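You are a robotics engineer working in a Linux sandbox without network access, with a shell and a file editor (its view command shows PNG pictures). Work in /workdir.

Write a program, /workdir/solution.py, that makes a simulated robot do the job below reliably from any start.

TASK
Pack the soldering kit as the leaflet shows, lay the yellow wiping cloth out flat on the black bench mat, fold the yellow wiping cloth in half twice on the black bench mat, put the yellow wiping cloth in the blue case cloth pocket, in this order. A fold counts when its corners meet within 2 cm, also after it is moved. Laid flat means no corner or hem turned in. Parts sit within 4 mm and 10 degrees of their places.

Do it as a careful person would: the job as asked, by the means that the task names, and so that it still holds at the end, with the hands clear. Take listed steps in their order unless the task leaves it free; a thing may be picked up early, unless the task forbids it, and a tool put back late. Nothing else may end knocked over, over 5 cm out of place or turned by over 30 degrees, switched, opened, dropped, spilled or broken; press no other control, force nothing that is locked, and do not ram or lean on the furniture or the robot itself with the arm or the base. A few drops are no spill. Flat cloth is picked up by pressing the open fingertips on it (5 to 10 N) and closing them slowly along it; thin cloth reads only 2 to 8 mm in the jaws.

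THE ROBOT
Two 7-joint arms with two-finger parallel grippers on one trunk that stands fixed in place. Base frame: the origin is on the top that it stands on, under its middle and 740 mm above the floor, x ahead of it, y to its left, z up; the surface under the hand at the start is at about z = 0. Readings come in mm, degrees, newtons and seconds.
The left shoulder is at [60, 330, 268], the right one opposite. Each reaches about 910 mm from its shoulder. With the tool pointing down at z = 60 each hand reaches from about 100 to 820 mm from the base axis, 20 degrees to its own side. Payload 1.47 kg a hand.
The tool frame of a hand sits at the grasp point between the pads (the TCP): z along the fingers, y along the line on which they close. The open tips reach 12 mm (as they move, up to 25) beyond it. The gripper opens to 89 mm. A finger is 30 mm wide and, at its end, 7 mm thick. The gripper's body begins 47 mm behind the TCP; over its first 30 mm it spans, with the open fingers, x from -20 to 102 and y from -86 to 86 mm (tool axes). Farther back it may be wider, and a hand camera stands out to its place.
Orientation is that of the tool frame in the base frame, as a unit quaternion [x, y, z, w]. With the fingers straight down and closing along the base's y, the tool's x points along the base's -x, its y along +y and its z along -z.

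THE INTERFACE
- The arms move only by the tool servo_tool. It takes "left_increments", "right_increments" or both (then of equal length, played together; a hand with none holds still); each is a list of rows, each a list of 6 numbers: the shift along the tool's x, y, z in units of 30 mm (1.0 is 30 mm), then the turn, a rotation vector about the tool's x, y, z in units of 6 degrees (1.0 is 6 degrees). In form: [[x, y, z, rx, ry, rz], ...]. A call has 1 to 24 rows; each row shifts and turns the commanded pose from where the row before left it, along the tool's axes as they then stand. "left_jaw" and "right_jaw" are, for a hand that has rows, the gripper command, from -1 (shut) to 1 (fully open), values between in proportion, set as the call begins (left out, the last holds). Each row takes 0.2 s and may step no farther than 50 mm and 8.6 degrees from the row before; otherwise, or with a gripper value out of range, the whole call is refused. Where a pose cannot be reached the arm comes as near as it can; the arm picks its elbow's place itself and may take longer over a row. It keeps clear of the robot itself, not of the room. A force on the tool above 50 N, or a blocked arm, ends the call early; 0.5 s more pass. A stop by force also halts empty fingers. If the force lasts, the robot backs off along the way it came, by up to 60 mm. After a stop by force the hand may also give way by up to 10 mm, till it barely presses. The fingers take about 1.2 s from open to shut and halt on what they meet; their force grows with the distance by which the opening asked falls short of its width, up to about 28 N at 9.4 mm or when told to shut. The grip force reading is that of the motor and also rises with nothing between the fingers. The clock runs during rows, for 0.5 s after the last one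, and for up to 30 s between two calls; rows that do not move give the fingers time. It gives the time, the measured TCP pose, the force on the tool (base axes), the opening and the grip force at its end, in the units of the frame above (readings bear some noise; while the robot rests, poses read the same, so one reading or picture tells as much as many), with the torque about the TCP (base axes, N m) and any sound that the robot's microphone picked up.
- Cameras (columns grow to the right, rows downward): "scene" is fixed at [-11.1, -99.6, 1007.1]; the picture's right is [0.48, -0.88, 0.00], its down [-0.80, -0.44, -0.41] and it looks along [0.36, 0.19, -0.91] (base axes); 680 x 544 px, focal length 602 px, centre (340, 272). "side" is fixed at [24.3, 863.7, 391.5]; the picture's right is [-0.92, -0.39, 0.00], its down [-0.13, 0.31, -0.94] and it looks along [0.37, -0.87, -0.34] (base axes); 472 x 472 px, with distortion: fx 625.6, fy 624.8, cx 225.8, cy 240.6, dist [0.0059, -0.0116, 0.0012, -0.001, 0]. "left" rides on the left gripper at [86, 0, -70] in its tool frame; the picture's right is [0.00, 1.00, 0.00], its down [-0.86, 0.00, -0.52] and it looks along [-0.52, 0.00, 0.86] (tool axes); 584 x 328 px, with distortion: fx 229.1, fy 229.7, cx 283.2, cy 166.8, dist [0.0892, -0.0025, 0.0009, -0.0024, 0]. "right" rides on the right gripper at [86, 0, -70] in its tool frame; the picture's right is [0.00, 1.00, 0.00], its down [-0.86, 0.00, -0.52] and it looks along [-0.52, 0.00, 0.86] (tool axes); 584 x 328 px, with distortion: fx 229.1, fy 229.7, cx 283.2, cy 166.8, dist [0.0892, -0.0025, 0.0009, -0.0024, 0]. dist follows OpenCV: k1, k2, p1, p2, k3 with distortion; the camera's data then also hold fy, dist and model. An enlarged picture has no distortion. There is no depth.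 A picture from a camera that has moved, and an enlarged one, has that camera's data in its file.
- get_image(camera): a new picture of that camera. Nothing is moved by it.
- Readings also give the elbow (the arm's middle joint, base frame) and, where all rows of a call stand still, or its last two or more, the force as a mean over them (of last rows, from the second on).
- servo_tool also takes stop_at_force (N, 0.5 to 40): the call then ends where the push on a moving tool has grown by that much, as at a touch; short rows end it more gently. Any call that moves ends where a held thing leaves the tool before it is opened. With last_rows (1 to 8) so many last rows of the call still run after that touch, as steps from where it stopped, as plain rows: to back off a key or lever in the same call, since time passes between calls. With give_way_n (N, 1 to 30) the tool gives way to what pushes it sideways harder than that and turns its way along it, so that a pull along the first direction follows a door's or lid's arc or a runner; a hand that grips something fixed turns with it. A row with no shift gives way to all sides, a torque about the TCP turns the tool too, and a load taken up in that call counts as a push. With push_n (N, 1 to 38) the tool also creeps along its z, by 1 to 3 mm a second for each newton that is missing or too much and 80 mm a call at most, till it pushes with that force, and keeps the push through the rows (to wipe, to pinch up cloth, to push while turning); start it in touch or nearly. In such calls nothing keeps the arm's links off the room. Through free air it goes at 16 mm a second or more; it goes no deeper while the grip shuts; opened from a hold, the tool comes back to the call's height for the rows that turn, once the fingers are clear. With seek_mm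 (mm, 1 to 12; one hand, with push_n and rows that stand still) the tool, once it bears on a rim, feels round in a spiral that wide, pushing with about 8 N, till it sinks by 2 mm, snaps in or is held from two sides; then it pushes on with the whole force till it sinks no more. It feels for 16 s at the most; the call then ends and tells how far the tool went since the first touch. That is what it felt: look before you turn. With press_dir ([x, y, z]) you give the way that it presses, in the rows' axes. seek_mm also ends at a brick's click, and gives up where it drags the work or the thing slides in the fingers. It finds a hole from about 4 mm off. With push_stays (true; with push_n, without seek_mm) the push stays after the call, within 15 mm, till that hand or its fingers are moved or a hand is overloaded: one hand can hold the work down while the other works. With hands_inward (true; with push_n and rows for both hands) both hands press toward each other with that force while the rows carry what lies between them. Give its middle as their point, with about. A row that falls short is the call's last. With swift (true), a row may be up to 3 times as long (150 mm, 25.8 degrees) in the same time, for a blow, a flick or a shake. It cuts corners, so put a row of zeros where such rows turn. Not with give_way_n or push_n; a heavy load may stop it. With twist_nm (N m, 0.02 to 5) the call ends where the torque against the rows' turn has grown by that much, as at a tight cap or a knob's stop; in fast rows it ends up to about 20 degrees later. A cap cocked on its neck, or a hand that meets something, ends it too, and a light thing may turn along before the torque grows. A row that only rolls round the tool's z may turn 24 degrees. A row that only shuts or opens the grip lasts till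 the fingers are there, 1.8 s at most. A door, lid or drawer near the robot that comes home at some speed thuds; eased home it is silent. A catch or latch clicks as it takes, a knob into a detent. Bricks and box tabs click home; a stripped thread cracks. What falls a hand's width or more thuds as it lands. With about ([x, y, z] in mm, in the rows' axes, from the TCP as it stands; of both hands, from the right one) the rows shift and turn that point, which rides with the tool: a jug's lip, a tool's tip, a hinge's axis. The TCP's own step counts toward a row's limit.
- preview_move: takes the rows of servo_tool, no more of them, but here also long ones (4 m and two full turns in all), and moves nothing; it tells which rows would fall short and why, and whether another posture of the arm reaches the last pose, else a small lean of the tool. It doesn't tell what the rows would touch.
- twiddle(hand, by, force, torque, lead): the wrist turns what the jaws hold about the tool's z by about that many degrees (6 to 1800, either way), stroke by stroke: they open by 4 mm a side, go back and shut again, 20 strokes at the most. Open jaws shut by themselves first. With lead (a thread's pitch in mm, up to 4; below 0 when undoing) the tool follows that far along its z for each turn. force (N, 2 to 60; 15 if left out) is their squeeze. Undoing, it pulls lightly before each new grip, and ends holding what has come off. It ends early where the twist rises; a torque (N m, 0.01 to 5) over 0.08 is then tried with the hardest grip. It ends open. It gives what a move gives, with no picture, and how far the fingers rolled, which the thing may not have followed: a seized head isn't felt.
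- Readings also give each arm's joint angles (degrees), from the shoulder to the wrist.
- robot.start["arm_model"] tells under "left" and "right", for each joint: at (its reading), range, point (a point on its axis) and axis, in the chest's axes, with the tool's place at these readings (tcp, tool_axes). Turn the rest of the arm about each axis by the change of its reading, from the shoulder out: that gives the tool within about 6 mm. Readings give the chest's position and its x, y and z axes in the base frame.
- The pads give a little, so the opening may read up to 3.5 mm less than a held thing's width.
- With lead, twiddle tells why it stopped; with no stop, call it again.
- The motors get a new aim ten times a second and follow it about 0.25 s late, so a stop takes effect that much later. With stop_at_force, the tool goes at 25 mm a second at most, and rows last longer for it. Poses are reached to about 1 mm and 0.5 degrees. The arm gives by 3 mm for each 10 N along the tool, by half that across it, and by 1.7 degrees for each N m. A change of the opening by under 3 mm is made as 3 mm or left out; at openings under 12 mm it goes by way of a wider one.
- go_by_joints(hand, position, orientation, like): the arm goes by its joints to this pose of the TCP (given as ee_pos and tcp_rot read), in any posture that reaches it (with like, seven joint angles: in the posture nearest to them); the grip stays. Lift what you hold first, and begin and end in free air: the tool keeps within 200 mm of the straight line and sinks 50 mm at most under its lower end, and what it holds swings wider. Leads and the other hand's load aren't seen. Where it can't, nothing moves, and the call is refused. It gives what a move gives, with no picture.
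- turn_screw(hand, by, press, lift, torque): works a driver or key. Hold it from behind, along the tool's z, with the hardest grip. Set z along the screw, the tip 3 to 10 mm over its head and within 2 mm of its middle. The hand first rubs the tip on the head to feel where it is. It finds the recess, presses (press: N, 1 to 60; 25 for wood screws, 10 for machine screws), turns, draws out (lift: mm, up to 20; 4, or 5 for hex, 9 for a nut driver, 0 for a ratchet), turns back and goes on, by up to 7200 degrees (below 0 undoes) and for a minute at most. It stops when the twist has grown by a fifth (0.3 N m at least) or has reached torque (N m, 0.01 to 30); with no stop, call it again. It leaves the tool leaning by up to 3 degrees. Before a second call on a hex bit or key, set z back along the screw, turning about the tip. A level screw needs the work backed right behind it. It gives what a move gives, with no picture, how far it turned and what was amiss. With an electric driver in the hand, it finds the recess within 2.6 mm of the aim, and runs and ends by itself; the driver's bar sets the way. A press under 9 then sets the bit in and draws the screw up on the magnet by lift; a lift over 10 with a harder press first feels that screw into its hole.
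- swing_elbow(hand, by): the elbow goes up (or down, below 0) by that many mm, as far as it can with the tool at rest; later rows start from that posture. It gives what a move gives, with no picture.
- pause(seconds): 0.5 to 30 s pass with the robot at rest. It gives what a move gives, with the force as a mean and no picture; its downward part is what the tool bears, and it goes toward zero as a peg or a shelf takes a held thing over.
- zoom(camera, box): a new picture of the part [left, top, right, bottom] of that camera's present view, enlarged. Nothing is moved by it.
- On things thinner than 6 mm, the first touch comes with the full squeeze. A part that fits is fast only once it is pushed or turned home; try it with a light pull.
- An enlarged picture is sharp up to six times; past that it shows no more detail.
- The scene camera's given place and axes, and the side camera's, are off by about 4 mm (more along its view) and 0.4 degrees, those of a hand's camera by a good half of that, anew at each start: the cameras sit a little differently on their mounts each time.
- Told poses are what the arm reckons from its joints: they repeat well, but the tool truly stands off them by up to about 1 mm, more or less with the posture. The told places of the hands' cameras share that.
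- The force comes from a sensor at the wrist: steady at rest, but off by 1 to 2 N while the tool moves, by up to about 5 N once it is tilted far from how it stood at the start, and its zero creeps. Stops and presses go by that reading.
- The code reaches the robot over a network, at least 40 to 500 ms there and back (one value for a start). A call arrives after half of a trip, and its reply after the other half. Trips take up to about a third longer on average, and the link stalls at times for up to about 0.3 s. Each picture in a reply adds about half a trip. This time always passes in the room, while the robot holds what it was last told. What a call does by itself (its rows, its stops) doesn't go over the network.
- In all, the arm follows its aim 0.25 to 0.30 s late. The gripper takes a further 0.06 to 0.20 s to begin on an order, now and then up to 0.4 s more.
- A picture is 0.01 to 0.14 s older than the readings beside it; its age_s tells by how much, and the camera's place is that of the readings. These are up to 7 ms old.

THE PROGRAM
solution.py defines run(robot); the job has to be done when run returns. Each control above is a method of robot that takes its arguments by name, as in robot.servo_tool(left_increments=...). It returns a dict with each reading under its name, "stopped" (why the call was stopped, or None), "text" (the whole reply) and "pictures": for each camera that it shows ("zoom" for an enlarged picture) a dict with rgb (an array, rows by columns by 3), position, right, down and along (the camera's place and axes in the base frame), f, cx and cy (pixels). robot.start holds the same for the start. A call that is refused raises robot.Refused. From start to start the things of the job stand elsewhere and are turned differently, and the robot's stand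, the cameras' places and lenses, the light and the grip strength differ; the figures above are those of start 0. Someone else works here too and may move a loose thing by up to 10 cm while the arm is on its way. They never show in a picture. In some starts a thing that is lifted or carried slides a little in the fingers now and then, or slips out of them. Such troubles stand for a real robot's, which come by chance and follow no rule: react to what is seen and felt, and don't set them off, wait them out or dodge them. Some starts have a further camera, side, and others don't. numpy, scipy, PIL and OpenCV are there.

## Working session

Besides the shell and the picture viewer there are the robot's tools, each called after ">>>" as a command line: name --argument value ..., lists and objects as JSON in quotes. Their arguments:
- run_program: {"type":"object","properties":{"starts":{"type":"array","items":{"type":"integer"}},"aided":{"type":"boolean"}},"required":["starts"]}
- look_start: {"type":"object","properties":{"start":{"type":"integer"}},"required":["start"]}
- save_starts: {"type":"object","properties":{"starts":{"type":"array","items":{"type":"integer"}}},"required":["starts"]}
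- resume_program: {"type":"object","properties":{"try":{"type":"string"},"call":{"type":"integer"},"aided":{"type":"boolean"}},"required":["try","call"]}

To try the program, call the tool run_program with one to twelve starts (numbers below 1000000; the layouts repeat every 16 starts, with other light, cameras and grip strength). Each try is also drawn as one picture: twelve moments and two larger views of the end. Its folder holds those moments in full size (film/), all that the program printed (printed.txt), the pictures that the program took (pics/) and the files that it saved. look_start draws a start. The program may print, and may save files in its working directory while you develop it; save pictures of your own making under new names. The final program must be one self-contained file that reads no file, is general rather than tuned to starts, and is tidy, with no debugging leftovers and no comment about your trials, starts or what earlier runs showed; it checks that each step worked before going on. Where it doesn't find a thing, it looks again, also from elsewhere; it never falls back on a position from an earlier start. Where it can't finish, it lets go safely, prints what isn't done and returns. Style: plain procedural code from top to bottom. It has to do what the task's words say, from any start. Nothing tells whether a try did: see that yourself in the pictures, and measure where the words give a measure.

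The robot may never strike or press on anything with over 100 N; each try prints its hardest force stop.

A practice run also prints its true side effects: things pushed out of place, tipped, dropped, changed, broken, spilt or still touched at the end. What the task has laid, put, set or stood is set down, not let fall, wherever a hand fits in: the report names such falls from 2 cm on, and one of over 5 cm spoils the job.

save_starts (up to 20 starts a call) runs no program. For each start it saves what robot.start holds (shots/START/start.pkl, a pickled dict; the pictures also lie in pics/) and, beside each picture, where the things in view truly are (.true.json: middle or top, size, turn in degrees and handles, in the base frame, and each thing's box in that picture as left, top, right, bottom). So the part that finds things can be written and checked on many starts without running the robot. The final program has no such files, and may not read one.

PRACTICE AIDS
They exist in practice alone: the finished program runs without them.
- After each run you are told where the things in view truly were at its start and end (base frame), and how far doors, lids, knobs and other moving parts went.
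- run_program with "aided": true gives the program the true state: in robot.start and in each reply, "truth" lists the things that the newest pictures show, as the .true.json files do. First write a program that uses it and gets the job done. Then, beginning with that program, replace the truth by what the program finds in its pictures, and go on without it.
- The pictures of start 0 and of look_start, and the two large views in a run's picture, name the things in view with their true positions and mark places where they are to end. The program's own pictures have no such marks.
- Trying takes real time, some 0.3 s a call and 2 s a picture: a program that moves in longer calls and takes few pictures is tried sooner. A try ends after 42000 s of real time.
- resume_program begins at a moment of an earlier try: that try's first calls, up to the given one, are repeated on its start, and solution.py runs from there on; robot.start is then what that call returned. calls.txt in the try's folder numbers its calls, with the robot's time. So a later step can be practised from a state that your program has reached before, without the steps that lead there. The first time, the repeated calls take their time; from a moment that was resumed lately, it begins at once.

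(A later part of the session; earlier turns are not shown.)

```bash
cd /workdir && cat src/a_head.py src/b_vision.py
```

```text
"""Packs the soldering kit, lays the wiping cloth flat, folds it twice and stows it.

Lengths are in mm and angles in degrees. A thing's pose is a 4 x 4 matrix. A hand's
stance is (x, y, z, yaw, tilt, roll): at zero the fingers point down and the hand camera
is on the robot's side; a positive tilt raises the camera.
"""
import math

import cv2
import numpy as np
from scipy.ndimage import gaussian_filter1d, map_coordinates
from scipy.optimize import least_squares
from scipy.spatial.transform import Rotation


# ---------------------------------------------------------------- geometry

def turn(axis, degrees):
    return Rotation.from_euler(axis, degrees, degrees=True).as_matrix()


def frame(place=(0, 0, 0), rotation=np.eye(3)):
    pose = np.eye(4)
    pose[:3, :3], pose[:3, 3] = rotation, place
    return pose


def apply(pose, points):
    return np.asarray(points, float) @ pose[:3, :3].T + pose[:3, 3]


def nudge(step):
    """The pose for a small shift and rotation vector."""
    return frame(step[:3], Rotation.from_rotvec(step[3:], degrees=True).as_matrix())


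def heading(pose):
    return math.degrees(math.atan2(pose[1, 0], pose[0, 0]))


def unit(vectors):
    return vectors / (np.linalg.norm(vectors, axis=-1, keepdims=True) + 1e-9)


def lattice(*axes):
    return np.stack(np.meshgrid(*axes, indexing='ij'), -1).reshape(-1, len(axes)).astype(float)


def lathe(*rings):
    """Vertices of a round body from its (height, radius) rings."""
    a = np.linspace(0, 2 * np.pi, 32, endpoint=False)
    return np.vstack([np.c_[r * np.cos(a), r * np.sin(a), 0 * a + z] for z, r in rings])


def brick(x, y, z):
    """Vertices of a box that stands on the origin."""
    return lattice([-x / 2, x / 2], [-y / 2, y / 2], [0, z])


# ---------------------------------------------------------------- the things of the job

# Each part: its coloured convex pieces, its size, its recess in the case and the height
# on it that the fingertips reach down to. They are listed in the leaflet's order.
PARTS = {
    'gel bottle': dict(
        pieces=[('blue', lathe((62, 11), (75, 11), (76, 10))),
                ('white', lathe((0, 15.7), (1, 16.5), (57, 16.5), (62, 11.5)))],
        size=(33, 33, 76), recess=(-30.2, 12.9, 18.2), tips=40),
    'gas can': dict(
        pieces=[('orange', lathe((0, 18.8), (1, 19.7), (84, 19.7), (90, 14))),
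                ('black', lathe((90, 12.4), (105, 12.4), (106, 11.4)))],
        size=(40, 40, 106), recess=(-30.2, 73.9, 21.3), tips=55),
    'red brush': dict(
        pieces=[('red', lathe((0, 9.7), (2, 11.2), (69, 11.2), (72, 9))),
                ('white', lathe((73, 1.6), (95, 1.6))), ('black', lathe((96, 8.7), (120, 8.7)))],
        size=(22, 22, 120), recess=(-30.2, -38.1, 12.2), tips=40),
    'blue brush': dict(
        pieces=[('blue', lathe((0, 9.7), (2, 11.2), (69, 11.2), (72, 9))),
                ('white', lathe((73, 1.6), (95, 1.6))), ('black', lathe((96, 10.7), (120, 10.7)))],
        size=(22, 22, 120), recess=(-30.2, -82, 12.2), tips=40),
    'tape spool': dict(
        pieces=[('white', lathe((22, 20.8), (23.2, 20.8), (24, 20))), ('red', lathe((2, 20.4), (22, 20.4))),
                ('black', lathe((24, 11.4)))],
        size=(41, 41, 24), recess=(-92.2, -73, 22.1), tips=12),
    'solder reel': dict(
        pieces=[('green', lathe((39, 23.3), (41, 23.3), (42, 22.3))), ('green', lathe((0, 23.2), (3, 23.2)))],
        size=(47, 47, 42), recess=(-92.2, -4.1, 24.7), tips=18),
    'flux tin': dict(
        pieces=[('ochre', lathe((23, 26.2), (30, 26.2), (31, 25.2)))],
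        size=(52, 52, 31), recess=(-92.2, 69.8, 27.4), tips=15),
    'olive box': dict(
        pieces=[('tan', brick(31.6, 55.6, 27.8))],
        size=(32, 56, 28), recess=(-149.1, -55, 17.5, 29.5), tips=14),
    'abrasive block': dict(
        pieces=[('brown', brick(31.4, 77.4, 25.7))],
        size=(32, 78, 26), recess=(-149.1, 47.8, 17.5, 40.5), tips=13),
}
CASE_HALF = (180, 110)
CASE_WALL = 4
CASE_RIM = 38
CASE_FLOOR = 4
HIGH_FOAM, LOW_FOAM = 36, 18
HIGH_FOAM_X = (-57.4, -3.4)
MAT_HALF = (167.5, 190)
MAT_TOP = 2

# Each colour's hue and its tolerance.
COLOURS = {'orange': (26, 10), 'red': (2, 13), 'brown': (10, 13), 'tan': (36, 11), 'ochre': (42, 9),
           'yellow': (48, 11), 'green': (140, 28), 'blue': (218, 20)}


def is_round(name):
    return len(PARTS[name]['recess']) == 3


def foam_top(name):
    return HIGH_FOAM if PARTS[name]['recess'][0] > HIGH_FOAM_X[0] else LOW_FOAM


def seat(name, case):
    """The pose of a part when it sits in its recess."""
    return case @ frame((*PARTS[name]['recess'][:2], CASE_FLOOR))


def hull_of(name):
    """Vertices of the plain solid that encloses a part."""
    x, y, z = PARTS[name]['size']
    return lathe((0, x / 2), (z, x / 2)) if is_round(name) else brick(x, y, z)


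# ---------------------------------------------------------------- pictures

def white_gains(rgb):
    """Channel gains that turn a camera's greys neutral."""
    pixels = rgb.reshape(-1, 3)[::7].astype(float) + 1
    gains = np.ones(3)
    for share in (50, 40, 30):
        lit = pixels[(pixels.max(1) > 60) & (pixels.max(1) < 245)]
        tint = np.ptp(lit * gains, axis=1) / lit.max(1)
        grey = lit[tint <= np.percentile(tint, share)]
        gains = np.median(grey.mean(1, keepdims=True) / grey, 0)
    return gains


def prepare(picture, gains, mount):
    """A view: the picture in neutral colours, with its camera's corrected pose."""
    view = {key: picture[key] for key in ('f', 'cx', 'cy')}
    view['fy'] = picture.get('fy', picture['f'])
    view['dist'] = picture.get('dist', np.zeros(5))
    axes = np.column_stack([picture['right'], picture['down'], picture['along']])
    view['pose'] = frame(picture['position'], axes) @ mount
    view['rgb'] = cv2.GaussianBlur((picture['rgb'] * gains).astype(np.float32), (0, 0), 0.8)
    view['masks'] = {}
    return view


def project(view, points, camera=None):
    camera = view['pose'] if camera is None else camera
    local = (np.asarray(points, float) - camera[:3, 3]) @ camera[:3, :3]
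    depth = np.maximum(local[..., 2], 1)
    x, y = np.clip(local[..., 0] / depth, -3, 3), np.clip(local[..., 1] / depth, -3, 3)
    k1, k2, p1, p2, k3 = view['dist']
    r2 = x * x + y * y
    radial = 1 + r2 * (k1 + r2 * (k2 + r2 * k3))
    u = x * radial + 2 * p1 * x * y + p2 * (r2 + 2 * x * x)
    v = y * radial + p1 * (r2 + 2 * y * y) + 2 * p2 * x * y
    return np.stack([view['f'] * u + view['cx'], view['fy'] * v + view['cy']], -1)


def in_view(view, pixels, margin=2):
    return ((pixels > margin) & (pixels < np.array(view['rgb'].shape[1::-1]) - margin)).all(-1)


def pixels_per_mm(view, points):
    return view['f'] / np.maximum((points - view['pose'][:3, 3]) @ view['pose'][:3, 2], 20)


def ramp(value, middle, width):
    return np.clip((value - middle) / width + 0.5, 0, 1)


def mask(view, colour):
    """How much each pixel has the colour; a clear difference amounts to about 1."""
    if colour not in view['masks']:
        rgb = view['rgb']
        top, low = rgb.max(2), rgb.min(2)
        if colour == 'white':
            value = np.log(low + 10) / 1.3
        elif colour == 'black':
            value = -np.log(top + 10) / 1.3
        elif colour == 'mat':
            value = ramp(-top / (np.percentile(top, 6) + 5), -1.4, .4)
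        elif colour == 'not foam':
            red = rgb[..., 0] - 0.6 * np.maximum(rgb[..., 2] - rgb[..., 0], 0)
            value = -np.sqrt(np.maximum(red, 14)) / 3.5
        else:
            hue, tolerance = COLOURS[colour]
            off = np.abs((cv2.cvtColor(rgb, cv2.COLOR_RGB2HSV)[..., 0] - hue + 180) % 360 - 180)
            value = ramp(-off, -tolerance, 6) * ramp((top - low) / (top + 40), .26, .16)
        view['masks'][colour] = value.astype(np.float32)
    return view['masks'][colour]


def sample(image, pixels):
    return map_coordinates(image, [pixels[..., 1] - .5, pixels[..., 0] - .5], order=1, mode='nearest')


def bench_map(view, image, corner, shape, step, height):
    """The picture laid onto a level plane: rows run along x and columns along y."""
    points = lattice(np.arange(shape[0]) * step + corner[0], np.arange(shape[1]) * step + corner[1], [height])
    pixels = project(view, points)
    return (sample(image, pixels) * in_view(view, pixels)).reshape(shape).astype(np.float32)


def cover(view, solids):
    """The pixels that these convex solids hide."""
    hidden = np.zeros(view['rgb'].shape[:2], np.float32)
    for vertices in solids:
        cv2.fillConvexPoly(hidden, cv2.convexHull(project(view, vertices).astype(np.int32)), 1)
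    return hidden


# ---------------------------------------------------------------- fitting models to edges

def outline(view, pose, vertices):
    """Points along a convex solid's outline (own frame), with outward normals in the picture."""
    pixels = project(view, apply(pose, vertices)).astype(np.float32)
    ring = cv2.convexHull(pixels, returnPoints=False)[:, 0]
    ring = np.r_[ring, ring[0]]
    along = np.r_[0, np.cumsum(np.linalg.norm(np.diff(vertices[ring], axis=0), axis=1))]
    marks = np.arange(1, along[-1], 2.0)
    if not len(marks):
        return np.empty((0, 3)), np.empty((0, 2))
    points, ahead = (np.column_stack([np.interp(marks + shift, along, axis, period=along[-1])
                                      for axis in vertices[ring].T]) for shift in (-0.2, 0.2))
    here = project(view, apply(pose, points))
    normals = unit(project(view, apply(pose, ahead)) - here) @ [[0, -1], [1, 0]]
    return points, normals * np.sign(((here - pixels.mean(0)) * normals).sum(1, keepdims=True))


def part_edges(name, hidden=None):
    """A function that lists the part's visible edges as (colour, points, normals)."""
    def edges(view, pose):
        pieces = sorted(PARTS[name]['pieces'],
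                        key=lambda piece: np.linalg.norm(apply(pose, piece[1].mean(0)) - view['pose'][:3, 3]))
        found = []
        for index, (colour, vertices) in enumerate(pieces):
            points, normals = outline(view, pose, vertices)
            pixels = project(view, apply(pose, points))
            free = sample(cover(view, [apply(pose, near) for _, near in pieces[:index]]), pixels) < .5
            found.append((colour, points[free], normals[free]))
        return found
    return edges


def level_edges(colour, points, outward, solids=()):
    """The same for level edges; outward points away from the colour."""
    def edges(view, pose):
        here = project(view, apply(pose, points))
        normals = unit(project(view, apply(pose, points + np.cross(outward, [0, 0, 1]))) - here) @ [[0, -1], [1, 0]]
        normals *= np.sign(((project(view, apply(pose, points + outward)) - here) * normals).sum(1, keepdims=True))
        free = sample(cv2.dilate(cover(view, solids), np.ones((7, 7))), here) < .5
        return [(colour, points[free], normals[free])]
    return edges


def rectangle(x, y, half_x, half_y, z, count=10):
    """Points on a level rectangle's sides, and their outward directions."""
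    t = np.linspace(-.85, .85, count)
    sides = [(np.c_[0 * t + s, t], [s, 0, 0]) for s in (-1, 1)] + [(np.c_[t, 0 * t + s], [0, s, 0]) for s in (-1, 1)]
    points = np.vstack([np.c_[side * [half_x, half_y] + [x, y], 0 * t + z] for side, _ in sides])
    return points, np.repeat([way for _, way in sides], count, 0).astype(float)


def case_edges(solids=()):
    """The rims of the recesses and of the foam."""
    points, outward = [], []
    for name, part in PARTS.items():
        x, y, *half = part['recess']
        if is_round(name):
            spokes = lathe((0, 1))
            rim = spokes * half[0] + [x, y, foam_top(name)], spokes
        else:
            rim = rectangle(x, y, *half, foam_top(name))
        points.append(rim[0])
        outward.append(rim[1])
    inner_x, inner_y = np.array(CASE_HALF) - CASE_WALL
    step, pocket = HIGH_FOAM_X
    for near, far, z in ((-inner_x, step, LOW_FOAM), (step, pocket, HIGH_FOAM)):
        rim, ways = rectangle((near + far) / 2, 0, (far - near) / 2, inner_y, z, 14)
        keep = np.abs(rim[:, 0] - step) > 1
        points.append(rim[keep])
        outward.append(-ways[keep])
    return level_edges('not foam', np.vstack(points), np.vstack(outward), solids)


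def match_edges(view, pose, edges, reach):
    """Where the picture shows each model edge, within reach (mm) of where it is expected."""
    steps = np.linspace(-1, 1, 41)
    found, expected = [], 0
    for colour, points, normals in edges(view, pose):
        world = apply(pose, points)
        scale = pixels_per_mm(view, world)
        span = np.maximum(reach * scale, 2.5)
        here = project(view, world)
        lines = here[:, None] + normals[:, None] * (span[:, None] * steps)[..., None]
        seen = in_view(view, lines).all(1)
        way = normals[:, None]
        gap = way * np.maximum(2.5, .12 * span)[:, None, None]
        fall = sample(mask(view, colour), lines - gap) - sample(mask(view, colour), lines + gap)
        gap = way * np.maximum(.7, .04 * span)[:, None, None]
        contrast = np.linalg.norm([sample(channel, lines - gap) - sample(channel, lines + gap)
                                   for channel in view['rgb'].transpose(2, 0, 1)], axis=0)
        merit = gaussian_filter1d(np.clip(fall, 0, .4) * contrast, 1, axis=1) * (1 - .3 * steps ** 2)
        best = merit.argmax(1)
        rows = np.arange(len(points))
        good = seen & (fall[rows, best] > .15) & (best > 0) & (best < len(steps) - 1)
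        found.append((points[good], lines[rows, best][good], (normals / scale[:, None])[good]))
        expected += seen.sum()
    return [np.concatenate(column) for column in zip(*found)], expected


def snap(views, edges, pose, freedom, reach, mount_freedom=(0,) * 6, pivot=np.eye(4)):
    """Fits a model to the edges in some views of one camera.

    freedom tells how far the pose may be off along and about the axes of a pivot on the model,
    mount_freedom the same for the camera. Returns the pose, the camera's correction and the share of
    the model's edges that the pictures bear out.
    """
    spread = np.r_[freedom, mount_freedom].astype(float)
    free = spread > 0

    def unpack(x):
        step = np.zeros(12)
        step[free] = x * spread[free]
        return pose @ pivot @ nudge(step[:6]) @ np.linalg.inv(pivot), nudge(step[6:])

    def misfit(x, matches):
        fitted, mount = unpack(x)
        return np.concatenate([((project(view, apply(fitted, points), view['pose'] @ mount) - pixels) * normals).sum(1)
                               for view, ((points, pixels, normals), _) in zip(views, matches)])

    x = np.zeros(free.sum())
    for window in [reach] + [w for w in (10, 7, 5, 3.5, 2.5, 1.5) if w <= reach] + [1.5]:
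        fitted, mount = unpack(x)
        matches = [match_edges({**view, 'pose': view['pose'] @ mount}, fitted, edges, window) for view in views]
        if sum(len(match[0][0]) for match in matches) < 12:
            return pose, np.eye(4), 0.0
        soft = window / 5

        def residuals(x):
            off = misfit(x, matches)
            return np.r_[np.sign(off) * np.sqrt(np.log1p((off / soft) ** 2)), x]
        x = least_squares(residuals, x, diff_step=None, max_nfev=25).x
    tolerance = max(0.7, 0.8 / float(pixels_per_mm(views[0], pose[:3, 3])))
    support = (np.abs(misfit(x, matches)) < tolerance).sum() / max(sum(match[1] for match in matches), 30)
    return (*unpack(x), float(support))
```

```bash
cd /workdir && cat src/c_find.py
```

```text
# ---------------------------------------------------------------- finding things

BENCH_CORNER, BENCH_SIZE = np.array([60, -750]), np.array([560, 1500])


def find_pattern(view, colour, pattern, height):
    """The level pose at which a weight pattern (4 mm cells) best matches a colour."""
    image = mask(view, colour)
    corner = BENCH_CORNER - 200
    shape = tuple((BENCH_SIZE + 400) // 4)
    seen = bench_map(view, np.ones_like(image), corner, shape, 4, height)
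    plan = bench_map(view, image - np.median(image), corner, shape, 4, height)
    middle = (np.array(pattern.shape[::-1]) - 1) / 2
    best = -np.inf, None
    for angle in range(-24, 25, 3):
        turned = cv2.warpAffine(pattern, cv2.getRotationMatrix2D(tuple(middle), angle, 1), pattern.shape[::-1])
        _, score, _, (column, row) = cv2.minMaxLoc(cv2.matchTemplate(plan * seen, turned, cv2.TM_CCORR))
        if score > best[0]:
            best = score, frame((*(corner + 4 * (np.array([row, column]) + middle[::-1])), 0), turn('z', angle))
    return best[1]


def pattern_cells(half):
    """The x and y of a pattern's cells, with room to turn it."""
    axis = np.arange(-max(half) - 60, max(half) + 61, 4.0)
    return np.meshgrid(axis, axis, indexing='ij')


def find_case(view, solids=()):
    x, y = pattern_cells(CASE_HALF)
    inside = (np.abs(x) < CASE_HALF[0]) & (np.abs(y) < CASE_HALF[1])
    near = (np.abs(x) < CASE_HALF[0] + 24) & (np.abs(y) < CASE_HALF[1] + 24)
    blue = inside & (x > HIGH_FOAM_X[1])
    for part in PARTS.values():
        cx, cy, *half = part['recess']
        if len(half) == 1:
            blue |= np.hypot(x - cx, y - cy) < half[0]
        else:
            blue |= (np.abs(x - cx) < half[0]) & (np.abs(y - cy) < half[1])
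    guess = find_pattern(view, 'blue', np.where(blue, 1, -1.0 * near).astype(np.float32), LOW_FOAM)
    pose, _, support = snap([view], case_edges(solids), guess, (20, 20, 3, .3, .3, 5), 12)
    return frame((*pose[:2, 3], 0), turn('z', heading(pose))), support


def find_mat(view):
    x, y = pattern_cells(MAT_HALF)
    depth = np.minimum(MAT_HALF[0] - np.abs(x), MAT_HALF[1] - np.abs(y))
    pattern = np.select([depth > 50, depth > 0, depth > -24], [.3, 1, -1], 0).astype(np.float32)
    guess = find_pattern(view, 'mat', pattern, MAT_TOP)
    edges = level_edges('black', *rectangle(0, 0, *MAT_HALF, MAT_TOP, 30))
    pose, _, support = snap([view], edges, guess, (20, 20, 0, 0, 0, 5), 12)
    return pose, support


def likeness(view, name, poses):
    """For each pose, how well the part's colours fill its outline and end there."""
    ways = lathe((0, 1))[::2, :2]
    scores = []
    for colour, vertices in PARTS[name]['pieces']:
        vertices = vertices[::4] if len(vertices) > 8 else vertices
        world = np.einsum('pij,vj->pvi', poses[:, :3, :3], vertices) + poses[:, None, :3, 3]
        pixels = project(view, world)
        middle = pixels.mean(1, keepdims=True)
        axis = np.linalg.svd(pixels - middle, full_matrices=False)
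        stretch = np.einsum('dk,pk,pkj->pdj', ways, 1 / (axis.S + 1e-6), axis.Vh)
        rim = np.take_along_axis(pixels, (stretch @ pixels.transpose(0, 2, 1)).argmax(2)[..., None], 1)
        rim = (rim + np.roll(rim, 2, 1)) / 2
        outer = rim + unit(stretch + np.roll(stretch, 2, 1)) * 6 * pixels_per_mm(view, world.mean(1))[:, None, None]
        inner = np.concatenate([middle + (rim - middle) * share for share in (.65, .87)], 1)
        image = mask(view, colour)
        score = np.clip(sample(image, inner).mean(1) - sample(image, outer).mean(1), -1, 1)
        scores.append(score * in_view(view, middle[:, 0]))
    return scores[0] if len(scores) == 1 else .7 * scores[0] + .3 * np.mean(scores[1:], 0)


def postures(name, usual):
    """The rotations in which a part may rest: the usual one, or the others."""
    upright, lying = [np.eye(3)], [turn('y', 90)]
    if 'brush' in name:
        return lying if usual else []
    if usual:
        return upright
    return lying + [turn('y', 180)] if is_round(name) else lying + [turn('x', 90)]


def find_part(view, name, usual=True, area=None, floor=lambda places: MAT_TOP):
    """The part's pose and how sure that is (0 to 1). area tells which places to search."""
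    colour, vertices = PARTS[name]['pieces'][0]
    best = None, 0.0
    for posture in postures(name, usual):
        level = frame((0, 0, -apply(frame(rotation=posture), hull_of(name))[:, 2].min()), posture)
        middle = apply(level, vertices.mean(0))
        places = lattice(*[np.arange(c, c + s, 3.0) for c, s in zip(BENCH_CORNER, BENCH_SIZE)], [middle[2]])
        if area is not None:
            places = places[area(places)]
        places[:, 2] += floor(places)
        pixels = project(view, places)
        seeds = in_view(view, pixels)
        if colour in COLOURS:
            seeds &= sample(mask(view, colour), pixels) > .3
        places = places[seeds]
        if not len(places):
            continue
        spins = [0] if is_round(name) and abs(posture[2, 2]) > .5 else range(0, 360 if is_round(name) else 180, 12)
        poses = []
        for spin in spins:
            batch = np.repeat([frame(rotation=turn('z', spin)) @ frame(-middle) @ level], len(places), 0)
            batch[:, :3, 3] += places
            poses.append(batch)
        scores = np.concatenate([likeness(view, name, batch) for batch in poses])
        poses, centres = np.concatenate(poses), np.tile(places, (len(spins), 1))
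        for _ in range(3):
            index = scores.argmax()
            if scores[index] < .2:
                break
            pose, sure = refit(view, name, poses[index], 5)
            if sure > best[1]:
                best = pose, sure
            scores[np.linalg.norm(centres - centres[index], axis=1) < 20] = 0
    return best


def refit(view, name, pose, reach):
    """Fits a resting part near a pose. Returns its pose and how sure that is."""
    level = np.abs(pose[2, :3]) < .5
    freedom = np.r_[10 * level, 10 * ~level]
    if is_round(name):
        freedom[5] = 0
    pose, _, support = snap([view], part_edges(name), pose, freedom, reach)
    return pose, support * float(ramp(likeness(view, name, pose[None])[0], .3, .5))
```

```bash
cd /workdir && cat src/d_motion.py src/e_look.py
```

```text
# ---------------------------------------------------------------- moving the hands

HANDS = ('left', 'right')
SIDE = {'left': 1, 'right': -1}
DOWN = np.diag([-1.0, 1, -1])
FULL_OPENING = 89
FINGER_HALF = 15
REST_JOINTS = [33, -42, -52, 112, -32, 96, -163]
UP = np.array([0, 0, 1.0, 0, 0, 0])


class Unfinished(Exception):
    """A step can't be done; the text tells what is left."""


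def other(hand):
    return 'right' if hand == 'left' else 'left'


def pose_of(stance):
    x, y, z, yaw, tilt, roll = stance
    return frame((x, y, z), turn('ZXY', (yaw, roll, tilt)) @ DOWN)


def stance_of(pose, hand):
    """The stance for a tool pose, with the yaw within the range of that hand's wrist."""
    yaw, roll, tilt = Rotation.from_matrix(pose[:3, :3] @ DOWN).as_euler('ZXY', degrees=True)
    yaw = SIDE[hand] * ((SIDE[hand] * yaw + 70) % 360 - 70)
    return np.r_[pose[:3, 3], yaw, tilt, roll]


def tool(job, hand):
    reading = job['reading']
    return frame(reading[hand + '_ee_pos'], Rotation.from_quat(reading[hand + '_tcp_rot']).as_matrix())


def stance(job, hand):
    return stance_of(tool(job, hand), hand)


def opening(job, hand):
    return job['reading'][hand + '_opening']


def tip_reach(width):
    """How far the fingertips reach beyond the TCP at an opening."""
    return math.sqrt(55 ** 2 - (width / 2 - 9) ** 2) - 30


def rows_through(stances):
    poses = [pose_of(each) for each in stances]
    steps = [np.linalg.inv(a) @ b for a, b in zip(poses, poses[1:])]
    return [[*map(float, step[:3, 3] / 30), *map(float, Rotation.from_matrix(step[:3, :3]).as_rotvec(degrees=True) / 6)]
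            for step in steps]


def follow(job, paths, **options):
    """Plays each hand's stances, one a row. Returns why it was stopped, or None."""
    rows = {hand: rows_through([stance(job, hand), *path]) for hand, path in paths.items()}
    for first in range(0, max(map(len, rows.values())), 24):
        calls = {hand + '_increments': each[first:first + 24] for hand, each in rows.items()}
        job['reading'] = job['robot'].servo_tool(**calls, **options)
        if job['reading']['stopped']:
            return job['reading']['stopped']
    return None


def move(job, goals, speed=150, **options):
    """Takes each hand straight to its stance, easing in and out."""
    starts = {hand: stance(job, hand) for hand in goals}
    spans = [np.abs(goals[hand] - starts[hand]) for hand in goals]
    count = math.ceil(max(max(np.linalg.norm(span[:3]) / (speed * .2), span[3:].sum() / 6.5) for span in spans) + .01)
    if 'stop_at_force' in options or count < 3:
        shares = np.arange(1, count + 1) / count
    else:
        pace = np.r_[.3, .7, np.ones(count - 2), .7, .3]
        shares = np.cumsum(pace) / pace.sum()
    return follow(job, {hand: starts[hand] + np.outer(shares, goals[hand] - starts[hand]) for hand in goals}, **options)


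def set_jaws(job, widths, **options):
    calls = {hand + '_increments': [[0.0] * 6] for hand in widths}
    calls.update({hand + '_jaw': float(np.clip(2 * width / FULL_OPENING - 1, -1, 1)) for hand, width in widths.items()})
    job['reading'] = job['robot'].servo_tool(**calls, **options)


def hindrance(job, hand, stances):
    """None if the arm can follow these stances from where it is, else 'end' or 'way'."""
    path = [stance(job, hand)]
    for goal in stances:
        count = math.ceil(np.abs(goal - path[-1])[3:].sum() / 70 + .01)
        path += list(np.linspace(path[-1], goal, count + 1)[1:])
    try:
        text = job['robot'].preview_move(**{hand + '_increments': rows_through(path)[:24]})['text']
    except job['robot'].Refused:
        return 'way'
    if 'fall short' not in text:
        return None
    log('   cannot', hand, [list(map(int, each)) for each in stances], job['reading'][hand + '_joint angles'], text)
    return 'end' if 'no clear posture' in text else 'way'


def first_in_reach(job, hand, ways, before=(), after=()):
    """The first of these ways that the arm can follow, or None."""
    for way in ways:
        reason = hindrance(job, hand, [*before, *way, *after])
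        if reason != 'way':
            return None if reason else way
    return None


# ---------------------------------------------------------------- keeping clear

def hand_boxes(width):
    """The gripper, its camera and the wrist as (low, high) corners in the tool frame."""
    half, tip = width / 2, tip_reach(width)
    fingers = [[(-FINGER_HALF, half, tip - 25), (FINGER_HALF, half + 9, tip)],
               [(-FINGER_HALF, half, tip - 48), (FINGER_HALF, half + 15, tip - 25)],
               [(-FINGER_HALF, half, -85), (FINGER_HALF, half + 41, tip - 48)]]
    mirrored = [[(low[0], -high[1], low[2]), (high[0], -low[1], high[2])] for low, high in fingers]
    body = [[(-20, -55, -80), (20, 55, -47)], [(-38, -58, -150), (38, 58, -80)], [(-55, -55, -300), (55, 55, -150)],
            [(68, -18, -100), (102, 18, -50)], [(30, -10, -135), (80, 10, -80)]]
    return np.array(fingers + mirrored + body, float)


def box_corners(boxes):
    return np.array([lattice(*box.T) for box in boxes])


def surface(name):
    """Points all over a part, in its own frame."""
    x, y, z = PARTS[name]['size']
    heights = np.linspace(0, z, int(z // 10) + 2)
    if is_round(name):
        return np.vstack([lathe(*[(h, x / 2) for h in heights])[::2], lathe((z, x / 5))[::8]])
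    return lattice(np.linspace(-x / 2, x / 2, 5), np.linspace(-y / 2, y / 2, 10), heights)


def case_surface():
    points = lattice(np.linspace(-CASE_HALF[0], CASE_HALF[0], 37), np.linspace(-CASE_HALF[1], CASE_HALF[1], 23), [0])
    points[:, 2] = case_height(points)
    return points


def case_height(points):
    """The height of the case's foam, walls or pocket floor at places in its own frame."""
    x, y = points[..., 0], points[..., 1]
    pocket = (x > HIGH_FOAM_X[1] + 4) & (x < CASE_HALF[0] - CASE_WALL) & (np.abs(y) < CASE_HALF[1] - CASE_WALL)
    return np.select([pocket, x > HIGH_FOAM_X[0] - 4], [CASE_FLOOR, CASE_RIM], LOW_FOAM + CASE_RIM - HIGH_FOAM)


def leaflet_surface():
    """The space of the leaflet, which leans back from the mat's far edge, in the mat's frame."""
    points = lattice([0], np.arange(-230, 221, 15), np.arange(0, 271, 15))
    points[:, 0] = MAT_HALF[0] + 5 + .48 * points[:, 2]
    return points


def obstacles(job, but=None):
    clouds = [apply(job['case'], case_surface()), apply(job['mat'], leaflet_surface()), job['cloth']]
    return np.vstack(clouds + [apply(pose, surface(name)) for name, pose in job['parts'].items() if name != but])


def gap(pose, boxes, points):
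    """The least distance of boxes that ride with the tool from the points and the bench."""
    local = (points - pose[:3, 3]) @ pose[:3, :3]
    local = local[(np.abs(local - [0, 0, -100]) < [150, 130, 240]).all(1)]
    outside = np.maximum(np.maximum(boxes[:, :1] - local, local - boxes[:, 1:]), 0)
    middles, halves = boxes.mean(1), np.ptp(boxes, axis=1) / 2
    lowest = (apply(pose, middles)[:, 2] - halves @ np.abs(pose[2, :3])).min() - MAT_TOP
    return min(np.linalg.norm(outside, axis=2).min(initial=50), lowest)


def route(start, goal, boxes, points, via=None):
    """The lowest clear way up, across and down from one stance to another."""
    for height in np.arange(max(start[2], goal[2]), 400, 12):
        corners = [np.r_[each[:2], height, each[3:]] for each in (start, goal)]
        if via is not None:
            corners.insert(1, np.r_[via, height, (start[3:] + goal[3:]) / 2])
        legs = [np.linspace(a, b, int(np.abs(b - a).sum() / 25) + 2) for a, b in zip(corners, corners[1:])]
        if all(gap(pose_of(each), boxes, points) > 12 for each in np.vstack(legs)):
            break
    return corners + [goal]


def routes(hand, start, goal, boxes, points, vias=()):
    """Routes in order of preference: low and short ones first, then ones that bend away from the arm's foot."""
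    def cost(way):
        return way[0][2] + .2 * np.linalg.norm(np.diff(np.array(way)[:, :2], axis=0), axis=1).sum()
    yield from sorted((route(start, goal, boxes, points, via) for via in (None, *vias)), key=cost)[:2]
    middle = (start[:2] + goal[:2]) / 2
    for shift in ((70, -30), (130, -90)):
        yield route(start, goal, boxes, points, middle + np.array(shift) * [1, SIDE[hand]])


def go_along(job, hand, stances, speed=200):
    for goal in stances:
        if np.abs(goal - stance(job, hand)).max() > 2:
            stopped = move(job, {hand: goal}, speed)
            if stopped:
                return stopped
    return None


def travel(job, hand, goal):
    """Takes an empty hand to a stance by a clear route. Returns whether it got there."""
    goal = np.array(goal, float)
    way = route(stance(job, hand), goal, hand_boxes(opening(job, hand)), obstacles(job))
    return not go_along(job, hand, way) and np.abs(stance(job, hand) - goal).max() < 5


def parking(hand):
    return np.array([330, 590 * SIDE[hand], 370, 30 * SIDE[hand], 0, 0], float)


def park(job, hands=HANDS):
    """Raises the hands and takes them out to the sides, clear of the work and of the cameras."""
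    for hand in hands:
        here = stance(job, hand)
        if here[2] < 250:
            travel(job, hand, np.r_[np.clip(here[0], 300, 400), here[1], 260, here[3], 0, 0])
    goals = {hand: parking(hand) for hand in hands if np.abs(stance(job, hand) - parking(hand)).max() > 10}
    if goals:
        move(job, goals, 220)
    for hand in hands:
        if np.abs(np.subtract(job['reading'][hand + '_joint angles'], REST_JOINTS)).max() > 40:
            rest = pose_of(parking(hand))
            log('  rewinding', hand, job['reading'][hand + '_joint angles'])
            try:
                job['reading'] = job['robot'].go_by_joints(
                    hand=hand, position=rest[:3, 3].tolist(), like=REST_JOINTS,
                    orientation=Rotation.from_matrix(rest[:3, :3]).as_quat().tolist())
            except job['robot'].Refused as refusal:
                log('  refused', refusal)
                continue

# ---------------------------------------------------------------- looking

def take(job, camera, around=None):
    """A new view from a camera, enlarged around some points if they are given."""
    if around is None:
        picture = job['robot'].get_image(camera=camera)['pictures'][camera]
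    else:
        whole = job['cameras'][camera]
        mounted = tool(job, camera) @ whole['pose'] if camera in HANDS else whole['pose']
        pixels, size = project(whole, around, mounted), np.array(whole['rgb'].shape[1::-1])
        half = np.minimum(max(*(np.ptp(pixels, axis=0) / size), 1 / 6), 1) * size / 2
        middle = np.clip((pixels.min(0) + pixels.max(0)) / 2, half, size - half)
        box = [int(value) for value in np.r_[middle - half, middle + half]]
        picture = job['robot'].zoom(camera=camera, box=box)['pictures']['zoom']
    return prepare(picture, job['gains'][camera], job['mounts'][camera])


def block_around(pose, half, height):
    return apply(pose, brick(2 * half[0], 2 * half[1], height))


def hiding(job, hand=None):
    """The solids that may hide some of the case: the parts and a looking hand's fingers."""
    solids = [apply(pose, hull_of(name)) for name, pose in job['parts'].items()]
    if hand in HANDS:
        solids += list(apply(tool(job, hand), box_corners(hand_boxes(opening(job, hand))[:6])))
    return solids


def view_stance(hand, place, yaw, height):
    """A stance from which the hand's camera looks down on a place."""
    back = turn('z', yaw) @ [.4 * (height + 70) - 86, 0, 0]
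    return np.r_[place[:2] - back[:2], height, yaw, 0, 0]


def survey_case(job):
    """Finds the case and the mat, and with the case sets the cameras' errors right."""
    park(job)
    scene = take(job, 'scene')
    (job['case'], case_support), (job['mat'], mat_support) = find_case(scene), find_mat(scene)
    for y in (300, 0, -300):
        if min(case_support, mat_support) > .35:
            break
        hand = 'left' if y >= 0 else 'right'
        move(job, {hand: np.array([230, y, 380, 0, 0, 0.0])})
        view = take(job, hand)
        job['case'], case_support = max((job['case'], case_support), find_case(view), key=lambda found: found[1])
        job['mat'], mat_support = max((job['mat'], mat_support), find_mat(view), key=lambda found: found[1])
        park(job)
    if min(case_support, mat_support) < .25:
        raise Unfinished('the case or the mat was not found')

    foam = job['case'] @ frame((-80, 0, 0))
    views = []
    for yaw in (180, 90, 0):
        travel(job, 'left', view_stance('left', np.maximum(foam[:3, 3], [285, -np.inf, 0]), yaw, 175))
        views.append(take(job, 'left', block_around(foam, (105, 115), HIGH_FOAM)))
    guess = find_case(views[-1])[0]
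    job['case'], mount, support = snap(views, case_edges(), guess, (20, 20, 0, 0, 0, 5), 10, (2, 2, 2, .2, .2, .2))
    if support < .6:
        raise Unfinished('the case could not be measured')
    job['mounts']['left'] = mount
    park(job)
    calibrate(job, 'scene', (4, 4, 6, .4, .4, .4))
    travel(job, 'right', (*apply(job['case'], (-50, -150, 170)), -90, 45, 0))
    calibrate(job, 'right', (2, 2, 2, .2, .2, .2))


def calibrate(job, camera, freedom):
    view = take(job, camera, block_around(job['case'] @ frame((-70, 0, 0)), (115, 115), HIGH_FOAM))
    _, mount, support = snap([view], case_edges(hiding(job, camera)), job['case'], (0,) * 6, 15, freedom)
    log('calibrate', camera, support, mount[:3, 3])
    if support > .25:
        job['mounts'][camera] = job['mounts'][camera] @ mount


def loose(job):
    return [name for name in PARTS if name not in job['packed']]


def work_area(job):
    """A test for places where a loose part can be: on or near the mat, short of the leaflet."""
    def inside(places):
        x, y, _ = apply(np.linalg.inv(job['mat']), places).T
        return (x > -MAT_HALF[0] - 120) & (x < MAT_HALF[0] + 10) & (np.abs(y) < MAT_HALF[1] + 120)
    return inside


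def track(job, view, name, area=None, least=.5):
    """Updates a part's pose from a view. Returns whether the view shows the part."""
    shown = name in job['parts'] and in_view(view, project(view, job['parts'][name][:3, 3]))
    pose, sure = refit(view, name, job['parts'][name], 5) if shown else (None, 0)
    if sure < .6:
        pose, sure = max((pose, sure), find_part(view, name, area=area or work_area(job)), key=lambda found: found[1])
    if sure > least:
        job['parts'][name] = pose
    return sure > least


def survey_parts(job, names):
    """Finds the named parts, from the scene camera or else from the hands' cameras."""
    park(job)
    view = take(job, 'scene', block_around(job['mat'] @ frame((-20, 0, 0)), np.add(MAT_HALF, 30), 60))
    job['mat'] = max((job['mat'], .3), find_mat(view), key=lambda found: found[1])[0]
    cloth = bench_map(view, mask(view, 'yellow'), BENCH_CORNER, tuple(BENCH_SIZE // 8), 8, 10) > .5
    cells = np.argwhere(cv2.morphologyEx(cloth.astype(np.uint8), cv2.MORPH_OPEN, np.ones((9, 9))))
    job['cloth'] = np.c_[cells * 8 + BENCH_CORNER, np.full(len(cells), 12)]
    missing = [name for name in names if not track(job, view, name)]
    for place, yaw in (((60, 0), 0), ((-60, 0), 90), ((-60, 0), 180)):
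        if missing:
            travel(job, 'left', view_stance('left', apply(job['mat'], (*place, 0)), yaw, 260))
            view = take(job, 'left')
            missing = [name for name in missing if not track(job, view, name)]
    return missing
```

```bash
cd /workdir && cat src/f_pack.py src/y_run.py src/z_dev.py
```

```text
# ---------------------------------------------------------------- packing the kit

HOVER = 60
GRIP_MARGIN = 14
RELEASE_MARGIN = 7
PROBES = ([(0, 0), (1.6, 0), (-1.6, 0)], [(0, 0), (0, 1.5), (0, -1.5)], [(0, 0), (3.2, 0), (-3.2, 0)])


def grips(name, lying):
    """The ways to hold a part: the tool's pose in the part's frame, the width and a cost."""
    x, y, _ = PARTS[name]['size']
    if not is_round(name):
        choices = [(90, tilt, x, abs(tilt) / 10) for tilt in (0, 20, -20)] + [(0, tilt, y, 5) for tilt in (0, 25)]
    elif lying:
        choices = [(0, tilt, x, abs(tilt - 67) / 5) for tilt in (67, 75)]
    else:
        choices = [(0, tilt, x, abs(tilt) / 4) for tilt in (0, 12, 28)]
    for yaw, tilt, width, cost in choices:
        tip, sine, cosine = tip_reach(width), math.sin(math.radians(abs(tilt))), math.cos(math.radians(tilt))
        back = (tip - 9) * sine
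        if lying:
            back = max(back, tip * sine + FINGER_HALF * cosine - (width / 2 - 2))
        height = PARTS[name]['tips'] + tip * cosine + FINGER_HALF * sine - (2 if tilt and not lying else 0)
        yield pose_of((*(turn('z', yaw) @ [back * np.sign(tilt), 0, height]), yaw, tilt, 0)), width, cost


def levelled(name, pose):
    """A lying round part's pose, spun about its axis till its x points up."""
    if not is_round(name) or abs(pose[2, 2]) > .5:
        return pose
    across = unit(np.cross(pose[:3, 2], [0, 0, 1]))
    return frame(pose[:3, 3], np.column_stack([np.cross(across, pose[:3, 2]), across, pose[:3, 2]]))


def spun(pose, spin):
    return pose @ frame(rotation=turn('z', spin))


def with_part(name, grip, width):
    """The hand's boxes and one around the part that it holds."""
    points = apply(np.linalg.inv(grip), hull_of(name))
    return np.concatenate([hand_boxes(width), [[points.min(0), points.max(0)]]])


def wrist_cost(hand, goal):
    yaw = SIDE[hand] * goal[3]
    return math.inf if not -25 < yaw < 250 else max(0, 10 - yaw) / 15 + max(0, yaw - 110) / 60


def rise(name):
    """How far over its seat a part is held to be lined up."""
    return foam_top(name) - CASE_FLOOR + 14


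def plan_transfer(job, name):
    """Chooses a hand, a grip and routes that take a part from where it is to its recess."""
    part, target = levelled(name, job['parts'][name]), seat(name, job['case'])
    lying = abs(part[2, 2]) < .5
    points = obstacles(job, but=name)
    spins = range(0, 360, 15 if is_round(name) else 180)
    options = []
    for grip, width, grip_cost in grips(name, lying):
        ends = []
        for pose, choices, margin in ((part, [0] if lying else spins, GRIP_MARGIN), (target, spins, RELEASE_MARGIN)):
            boxes = hand_boxes(min(width + margin, FULL_OPENING))
            near = points[points[:, 2] > foam_top(name)] if pose is target else points
            rooms = [(spin, min(gap(frame((0, 0, lift)) @ spun(pose, spin) @ grip, boxes, near) for lift in (8, 35)))
                     for spin in choices]
            ends.append([(spin, 12 * max(0, 1 - room / 12) ** 2) for spin, room in rooms if room > 1.5])
        for hand in HANDS:
            for pick_spin, pick_cost in ends[0]:
                pick = stance_of(spun(part, pick_spin) @ grip, hand)
                for place_spin, place_cost in ends[1]:
                    place = stance_of(spun(target, place_spin) @ grip, hand)
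                    cost = (grip_cost + pick_cost + place_cost + wrist_cost(hand, pick) + wrist_cost(hand, place)
                            + abs(pick[3] - place[3]) / 150 + (stance(job, hand)[2] > 350))
                    for end in (pick, place):
                        wrist = apply(pose_of(end), [0, 0, -250])
                        stretch = np.hypot(wrist[0] - 60, wrist[1] - 330 * SIDE[hand])
                        cost += max(0, stretch - 640) / 12 + max(0, 190 - stretch) / 25
                    if lying:
                        cost += 4 * (1 - pose_of(place)[1, 2] * -SIDE[hand])
                    options.append(dict(cost=cost, hand=hand, grip=grip, width=width, pick=pick, place=place,
                                        pick_spin=pick_spin, place_spin=place_spin))
    options = sorted((plan for plan in options if plan['cost'] < math.inf), key=lambda plan: plan['cost'])
    for hand in dict.fromkeys(plan['hand'] for plan in options):
        park(job, [other(hand)])
        plan = first_workable(job, name, [plan for plan in options if plan['hand'] == hand])
        if plan:
            return {**plan, 'lying': lying}
    return None


def first_workable(job, name, options):
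    """The first of one hand's options that its arm can carry out, with its routes."""
    approaches, beyond = {}, set()
    vias = apply(job['case'], [(x, -CASE_HALF[1] - 45, 0) for x in (-140, 60)])[:, :2]
    for plan in options:
        hand, pick, place = plan['hand'], plan['pick'], plan['place']
        start, end = [tuple(np.round(each)) for each in (pick, place)]
        if end in beyond or len(beyond) + len(approaches) > 12:
            continue
        if start not in approaches:
            boxes = hand_boxes(min(plan['width'] + GRIP_MARGIN, FULL_OPENING))
            ways = routes(hand, stance(job, hand), pick + HOVER * UP, boxes, obstacles(job))
            approaches[start] = first_in_reach(job, hand, ways, after=[pick])
        if approaches[start]:
            boxes = with_part(name, plan['grip'], plan['width'])
            ways = routes(hand, pick, place + rise(name) * UP, boxes, obstacles(job, but=name), vias)
            carry = first_in_reach(job, hand, ways, [*approaches[start], pick], [place])
            if carry:
                return {**plan, 'approach': approaches[start], 'carry': carry}
            beyond.add(end)
    return None


def pick_up(job, name, plan):
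    """Goes to the part, looks at it once more and grips it. Returns whether it is held."""
    hand, width = plan['hand'], plan['width']
    spread = min(width + GRIP_MARGIN, FULL_OPENING)
    set_jaws(job, {hand: spread})
    go_along(job, hand, plan['approach'])
    view = take(job, hand)
    if not track(job, view, name):
        del job['parts'][name]
        return False
    for each in loose(job):
        if each != name:
            track(job, view, each, lambda places: np.linalg.norm(places[:, :2] - plan['pick'][:2], axis=1) < 130)
    part = levelled(name, job['parts'][name])
    spins = [plan['pick_spin']] if is_round(name) else (0, 180)
    pick = min((stance_of(spun(part, spin) @ plan['grip'], hand) for spin in spins),
               key=lambda each: abs(each[3] - plan['pick'][3]))
    room = gap(pose_of(pick + 8 * UP), hand_boxes(spread), obstacles(job, but=name))
    if np.abs(pick - plan['pick']).max() > 15 or room < .5:
        return False
    move(job, {hand: pick + (HOVER - 5) * UP})
    stopped = move(job, {hand: pick}, stop_at_force=6)
    there, sure = refit(close_view(job, hand, name, part), name, part, 5)
    log('  before grip', bool(stopped), sure, (there - part)[:3, 3])
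    if stopped or sure < .2 or np.linalg.norm((there - part)[:3, 3]) > 4:
        move(job, {hand: pick + HOVER * UP})
        return False
    set_jaws(job, {hand: width - 11})
    if not holds(job, hand, width):
        set_jaws(job, {hand: spread})
        move(job, {hand: pick + HOVER * UP})
        return False
    part = tool(job, hand) @ np.linalg.inv(plan['grip'])
    part[2, 3] = job['parts'][name][2, 3]
    fitted, sure = refit(close_view(job, hand, name, part), name, part, 2.5)
    log('  gripped', sure, np.linalg.inv(part)[:3] @ fitted[:, 3], opening(job, hand))
    plan['grip'] = np.linalg.inv(fitted if sure > .3 else part) @ tool(job, hand)
    return True


def holds(job, hand, width):
    return -5 < opening(job, hand) - width < 3


def close_view(job, hand, name, pose):
    size = np.array(PARTS[name]['size'])
    return take(job, hand, block_around(pose, size[:2] / 2 + 14, size[2]))


def measure_in_hand(job, name, plan):
    """The tool's pose in the held part's frame, allowing for a slide and a swing between the pads."""
    hand, grip = plan['hand'], plan['grip']
    expected = tool(job, hand) @ np.linalg.inv(grip)
    view = close_view(job, hand, name, expected)
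    across = unit(grip[:3, 1] * [1, 1, 0])
    pads = frame(apply(grip, (0, 0, 8)), np.column_stack([np.cross(across, [0, 0, 1]), across, [0, 0, 1]]))
    slips = lattice(range(-9, 10, 3) if plan['lying'] else [0], [0], range(-21, 10, 3), [0], range(-30, 31, 5), [0])
    poses = np.array([expected @ pads @ nudge(step) @ np.linalg.inv(pads) for step in slips])
    slipped = poses[(likeness(view, name, poses) - .002 * np.abs(slips).sum(1)).argmax()]
    freedom = (2, .3, 2, 0, 1.5, 0) if plan['lying'] else (.15, .15, 1.5, 0, .5, 0)
    fits = [snap([view], part_edges(name), guess, freedom, 3.5, pivot=pads) for guess in (expected, slipped)]
    part, _, support = fits[fits[1][2] > fits[0][2] + .1]
    for fit in fits:
        step = np.linalg.inv(pads) @ np.linalg.inv(expected) @ fit[0] @ pads
        log('  in hand', fit[2], step[:3, 3], Rotation.from_matrix(step[:3, :3]).as_rotvec(degrees=True), 'at', apply(fit[0], (0, 0, PARTS[name]['size'][2] / 2)))
    return np.linalg.inv(part) @ tool(job, hand) if support > .3 else grip


def creep(job, hand, goal, force):
    """Goes slowly to a stance, till the hand meets something."""
    here = stance(job, hand)
    count = math.ceil(np.linalg.norm((goal - here)[:3]) / 2 + .01)
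    return follow(job, {hand: np.linspace(here, goal, count + 1)[1:]}, stop_at_force=force)


def lower_in(job, hand, goal, depth, offsets):
    """Feels for the recess at these offsets from a stance that lies depth below its rim, and goes in."""
    for offset in offsets:
        aim = goal + np.r_[turn('z', goal[3])[:2, :2] @ offset, 0, 0, 0, 0]
        move(job, {hand: aim + (depth + 5) * UP}, 60)
        if not creep(job, hand, aim + max(depth - 6, 0) * UP, 3):
            stopped = move(job, {hand: aim}, stop_at_force=7)
            log('  lowered', offset, bool(stopped), stance(job, hand) - aim, job['reading'][hand + '_force'])
            if stance(job, hand)[2] < aim[2] + depth / 4:
                return True
        log('  rim', offset, stance(job, hand) - aim - depth * UP, job['reading'][hand + '_force'], job['reading'][hand + '_ft_torque'])
        move(job, {hand: np.r_[stance(job, hand)[:2], aim[2] + depth + 5, aim[3:]]}, 60)
    return False


def put_in(job, name, plan):
    """Lines the held part up with its recess, lowers it and lets go. Returns whether it went in."""
    hand, width = plan['hand'], plan['width']
    for offsets in PROBES:
        plan['grip'] = measure_in_hand(job, name, plan)
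        job['parts'][name] = tool(job, hand) @ np.linalg.inv(plan['grip'])
        view = take(job, hand)
        case, _, support = snap([view], case_edges(hiding(job, hand)), job['case'], (4, 4, 1.5, .2, .2, 1), 5)
        log('  case', support, case[:3, 3] - job['case'][:3, 3])
        goal = stance_of(spun(seat(name, case), plan['place_spin']) @ plan['grip'], hand)
        tips = apply(pose_of(goal), box_corners(hand_boxes(width + RELEASE_MARGIN)[[0, 3]]))[..., 2].min()
        short = max(0, foam_top(name) + case[2, 3] + 3 - tips)
        above = np.r_[goal[:2], stance(job, hand)[2], goal[3:]]
        went_in = lower_in(job, hand, goal + short * UP, foam_top(name) - CASE_FLOOR - short, offsets)
        if not holds(job, hand, width):
            return False
        if went_in:
            set_jaws(job, {hand: width + RELEASE_MARGIN})
            job['parts'][name] = seat(name, job['case'])
            move(job, {hand: withdrawn(job, name, hand)}, 100)
            take(job, hand)
            return True
        move(job, {hand: above})
    return False


def withdrawn(job, name, hand):
    """The stance that frees the open fingers from a part that stands in its recess."""
    here = stance(job, hand)
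    if here[4] > 45:
        return here + np.r_[-45 * tool(job, hand)[:3, 2], 0, 0, 0]
    return here + (PARTS[name]['size'][2] - PARTS[name]['tips'] + 15) * UP


def pack_part(job, name):
    for attempt in range(8):
        if name not in job['parts'] and survey_parts(job, [name]):
            continue
        plan = plan_transfer(job, name)
        if plan is None:
            log('NO WAY', name)
            return
        log(name, plan['hand'], round(plan['cost'], 1), plan['pick'], plan['place'], [round(way[2]) for way in plan['carry']])
        if not pick_up(job, name, plan):
            log('  not picked', job['reading']['stopped'], opening(job, plan['hand']))
            continue
        hand = plan['hand']
        carry = [np.r_[stance(job, hand)[:2], plan['carry'][0][2], stance(job, hand)[3:]]] + plan['carry'][1:]
        stopped = go_along(job, hand, carry, 150)
        log('  carried', stopped, opening(job, hand))
        if not stopped and holds(job, hand, plan['width']) and put_in(job, name, plan):
            job['packed'].append(name)
            return
        log('LOST', name, opening(job, hand), stance(job, hand))
        if holds(job, hand, plan['width']):
            raise Unfinished('stuck')
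        take(job, hand)
        del job['parts'][name]
    log('NOT PACKED', name)


def pack_kit(job):
    survey_case(job)
    log('case', job['case'][:3, 3], heading(job['case']), [m[:3, 3] for m in job['mounts'].values()])
    log('missing', survey_parts(job, list(PARTS)))
    for name in PARTS:
        pack_part(job, name)


# ---------------------------------------------------------------- the job

def begin(robot):
    """What the program knows, as it stands at the start."""
    job = dict(robot=robot, reading=robot.start, gains={}, mounts={}, cameras={}, parts={}, packed=[],
               cloth=np.empty((0, 3)))
    for camera in ('scene', *HANDS):
        picture = robot.start['pictures'][camera]
        job['gains'][camera], job['mounts'][camera] = white_gains(picture['rgb']), np.eye(4)
        whole = job['cameras'][camera] = prepare(picture, job['gains'][camera], np.eye(4))
        if camera in HANDS:
            whole['pose'] = np.linalg.inv(tool(job, camera)) @ whole['pose']
    return job


def run(robot):
    job = begin(robot)
    try:
        pack_kit(job)
    except Unfinished as problem:
        print('Not done:', problem)
    park(job)


import pickle, traceback, time, os
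np.set_printoptions(precision=1, suppress=True, linewidth=200)
_T0 = time.time()
_STATE = {}
def log(*a):
    with open('log.txt', 'a') as f:
        print('[%4d %5.1f #%d]' % (time.time() - _T0, _STATE.get('time', 0), _STATE.get('n', 0)), *[round(x, 2) if isinstance(x, float) else x for x in a], file=f)
def start_number():
    return int(os.getcwd().split('start')[-1].split('_')[0].split('/')[0])
class Spy:
    def __init__(self, robot):
        self.robot, self.start, self.Refused = robot, robot.start, robot.Refused
    def __getattr__(self, name):
        def call(**k):
            t = time.time()
            _STATE['n'] = _STATE.get('n', 0) + 1
            r = getattr(self.robot, name)(**k)
            _STATE['time'] = r.get('time', _STATE.get('time', 0))
            with open('spy.txt', 'a') as f:
                print('#%d %s real %.1f sim %.1f' % (_STATE['n'], name, time.time() - t, _STATE['time']), {a: (len(b) if 'incr' in a else b) for a, b in k.items()},
                      r['text'].replace('\n', ' | ') if name not in ('get_image', 'zoom') else '', file=f)
            if r.get('truth'):
                with open('truth.txt', 'a') as f:
                    print(_STATE['n'], repr([(t['name'], t.get('centre', t.get('top')), t.get('yaw'), t.get('tilt'), t.get('own_corners')) for t in r['truth']]), file=f)
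            return r
        return call
_run = run
def run(robot):
    _run(Spy(robot))
```

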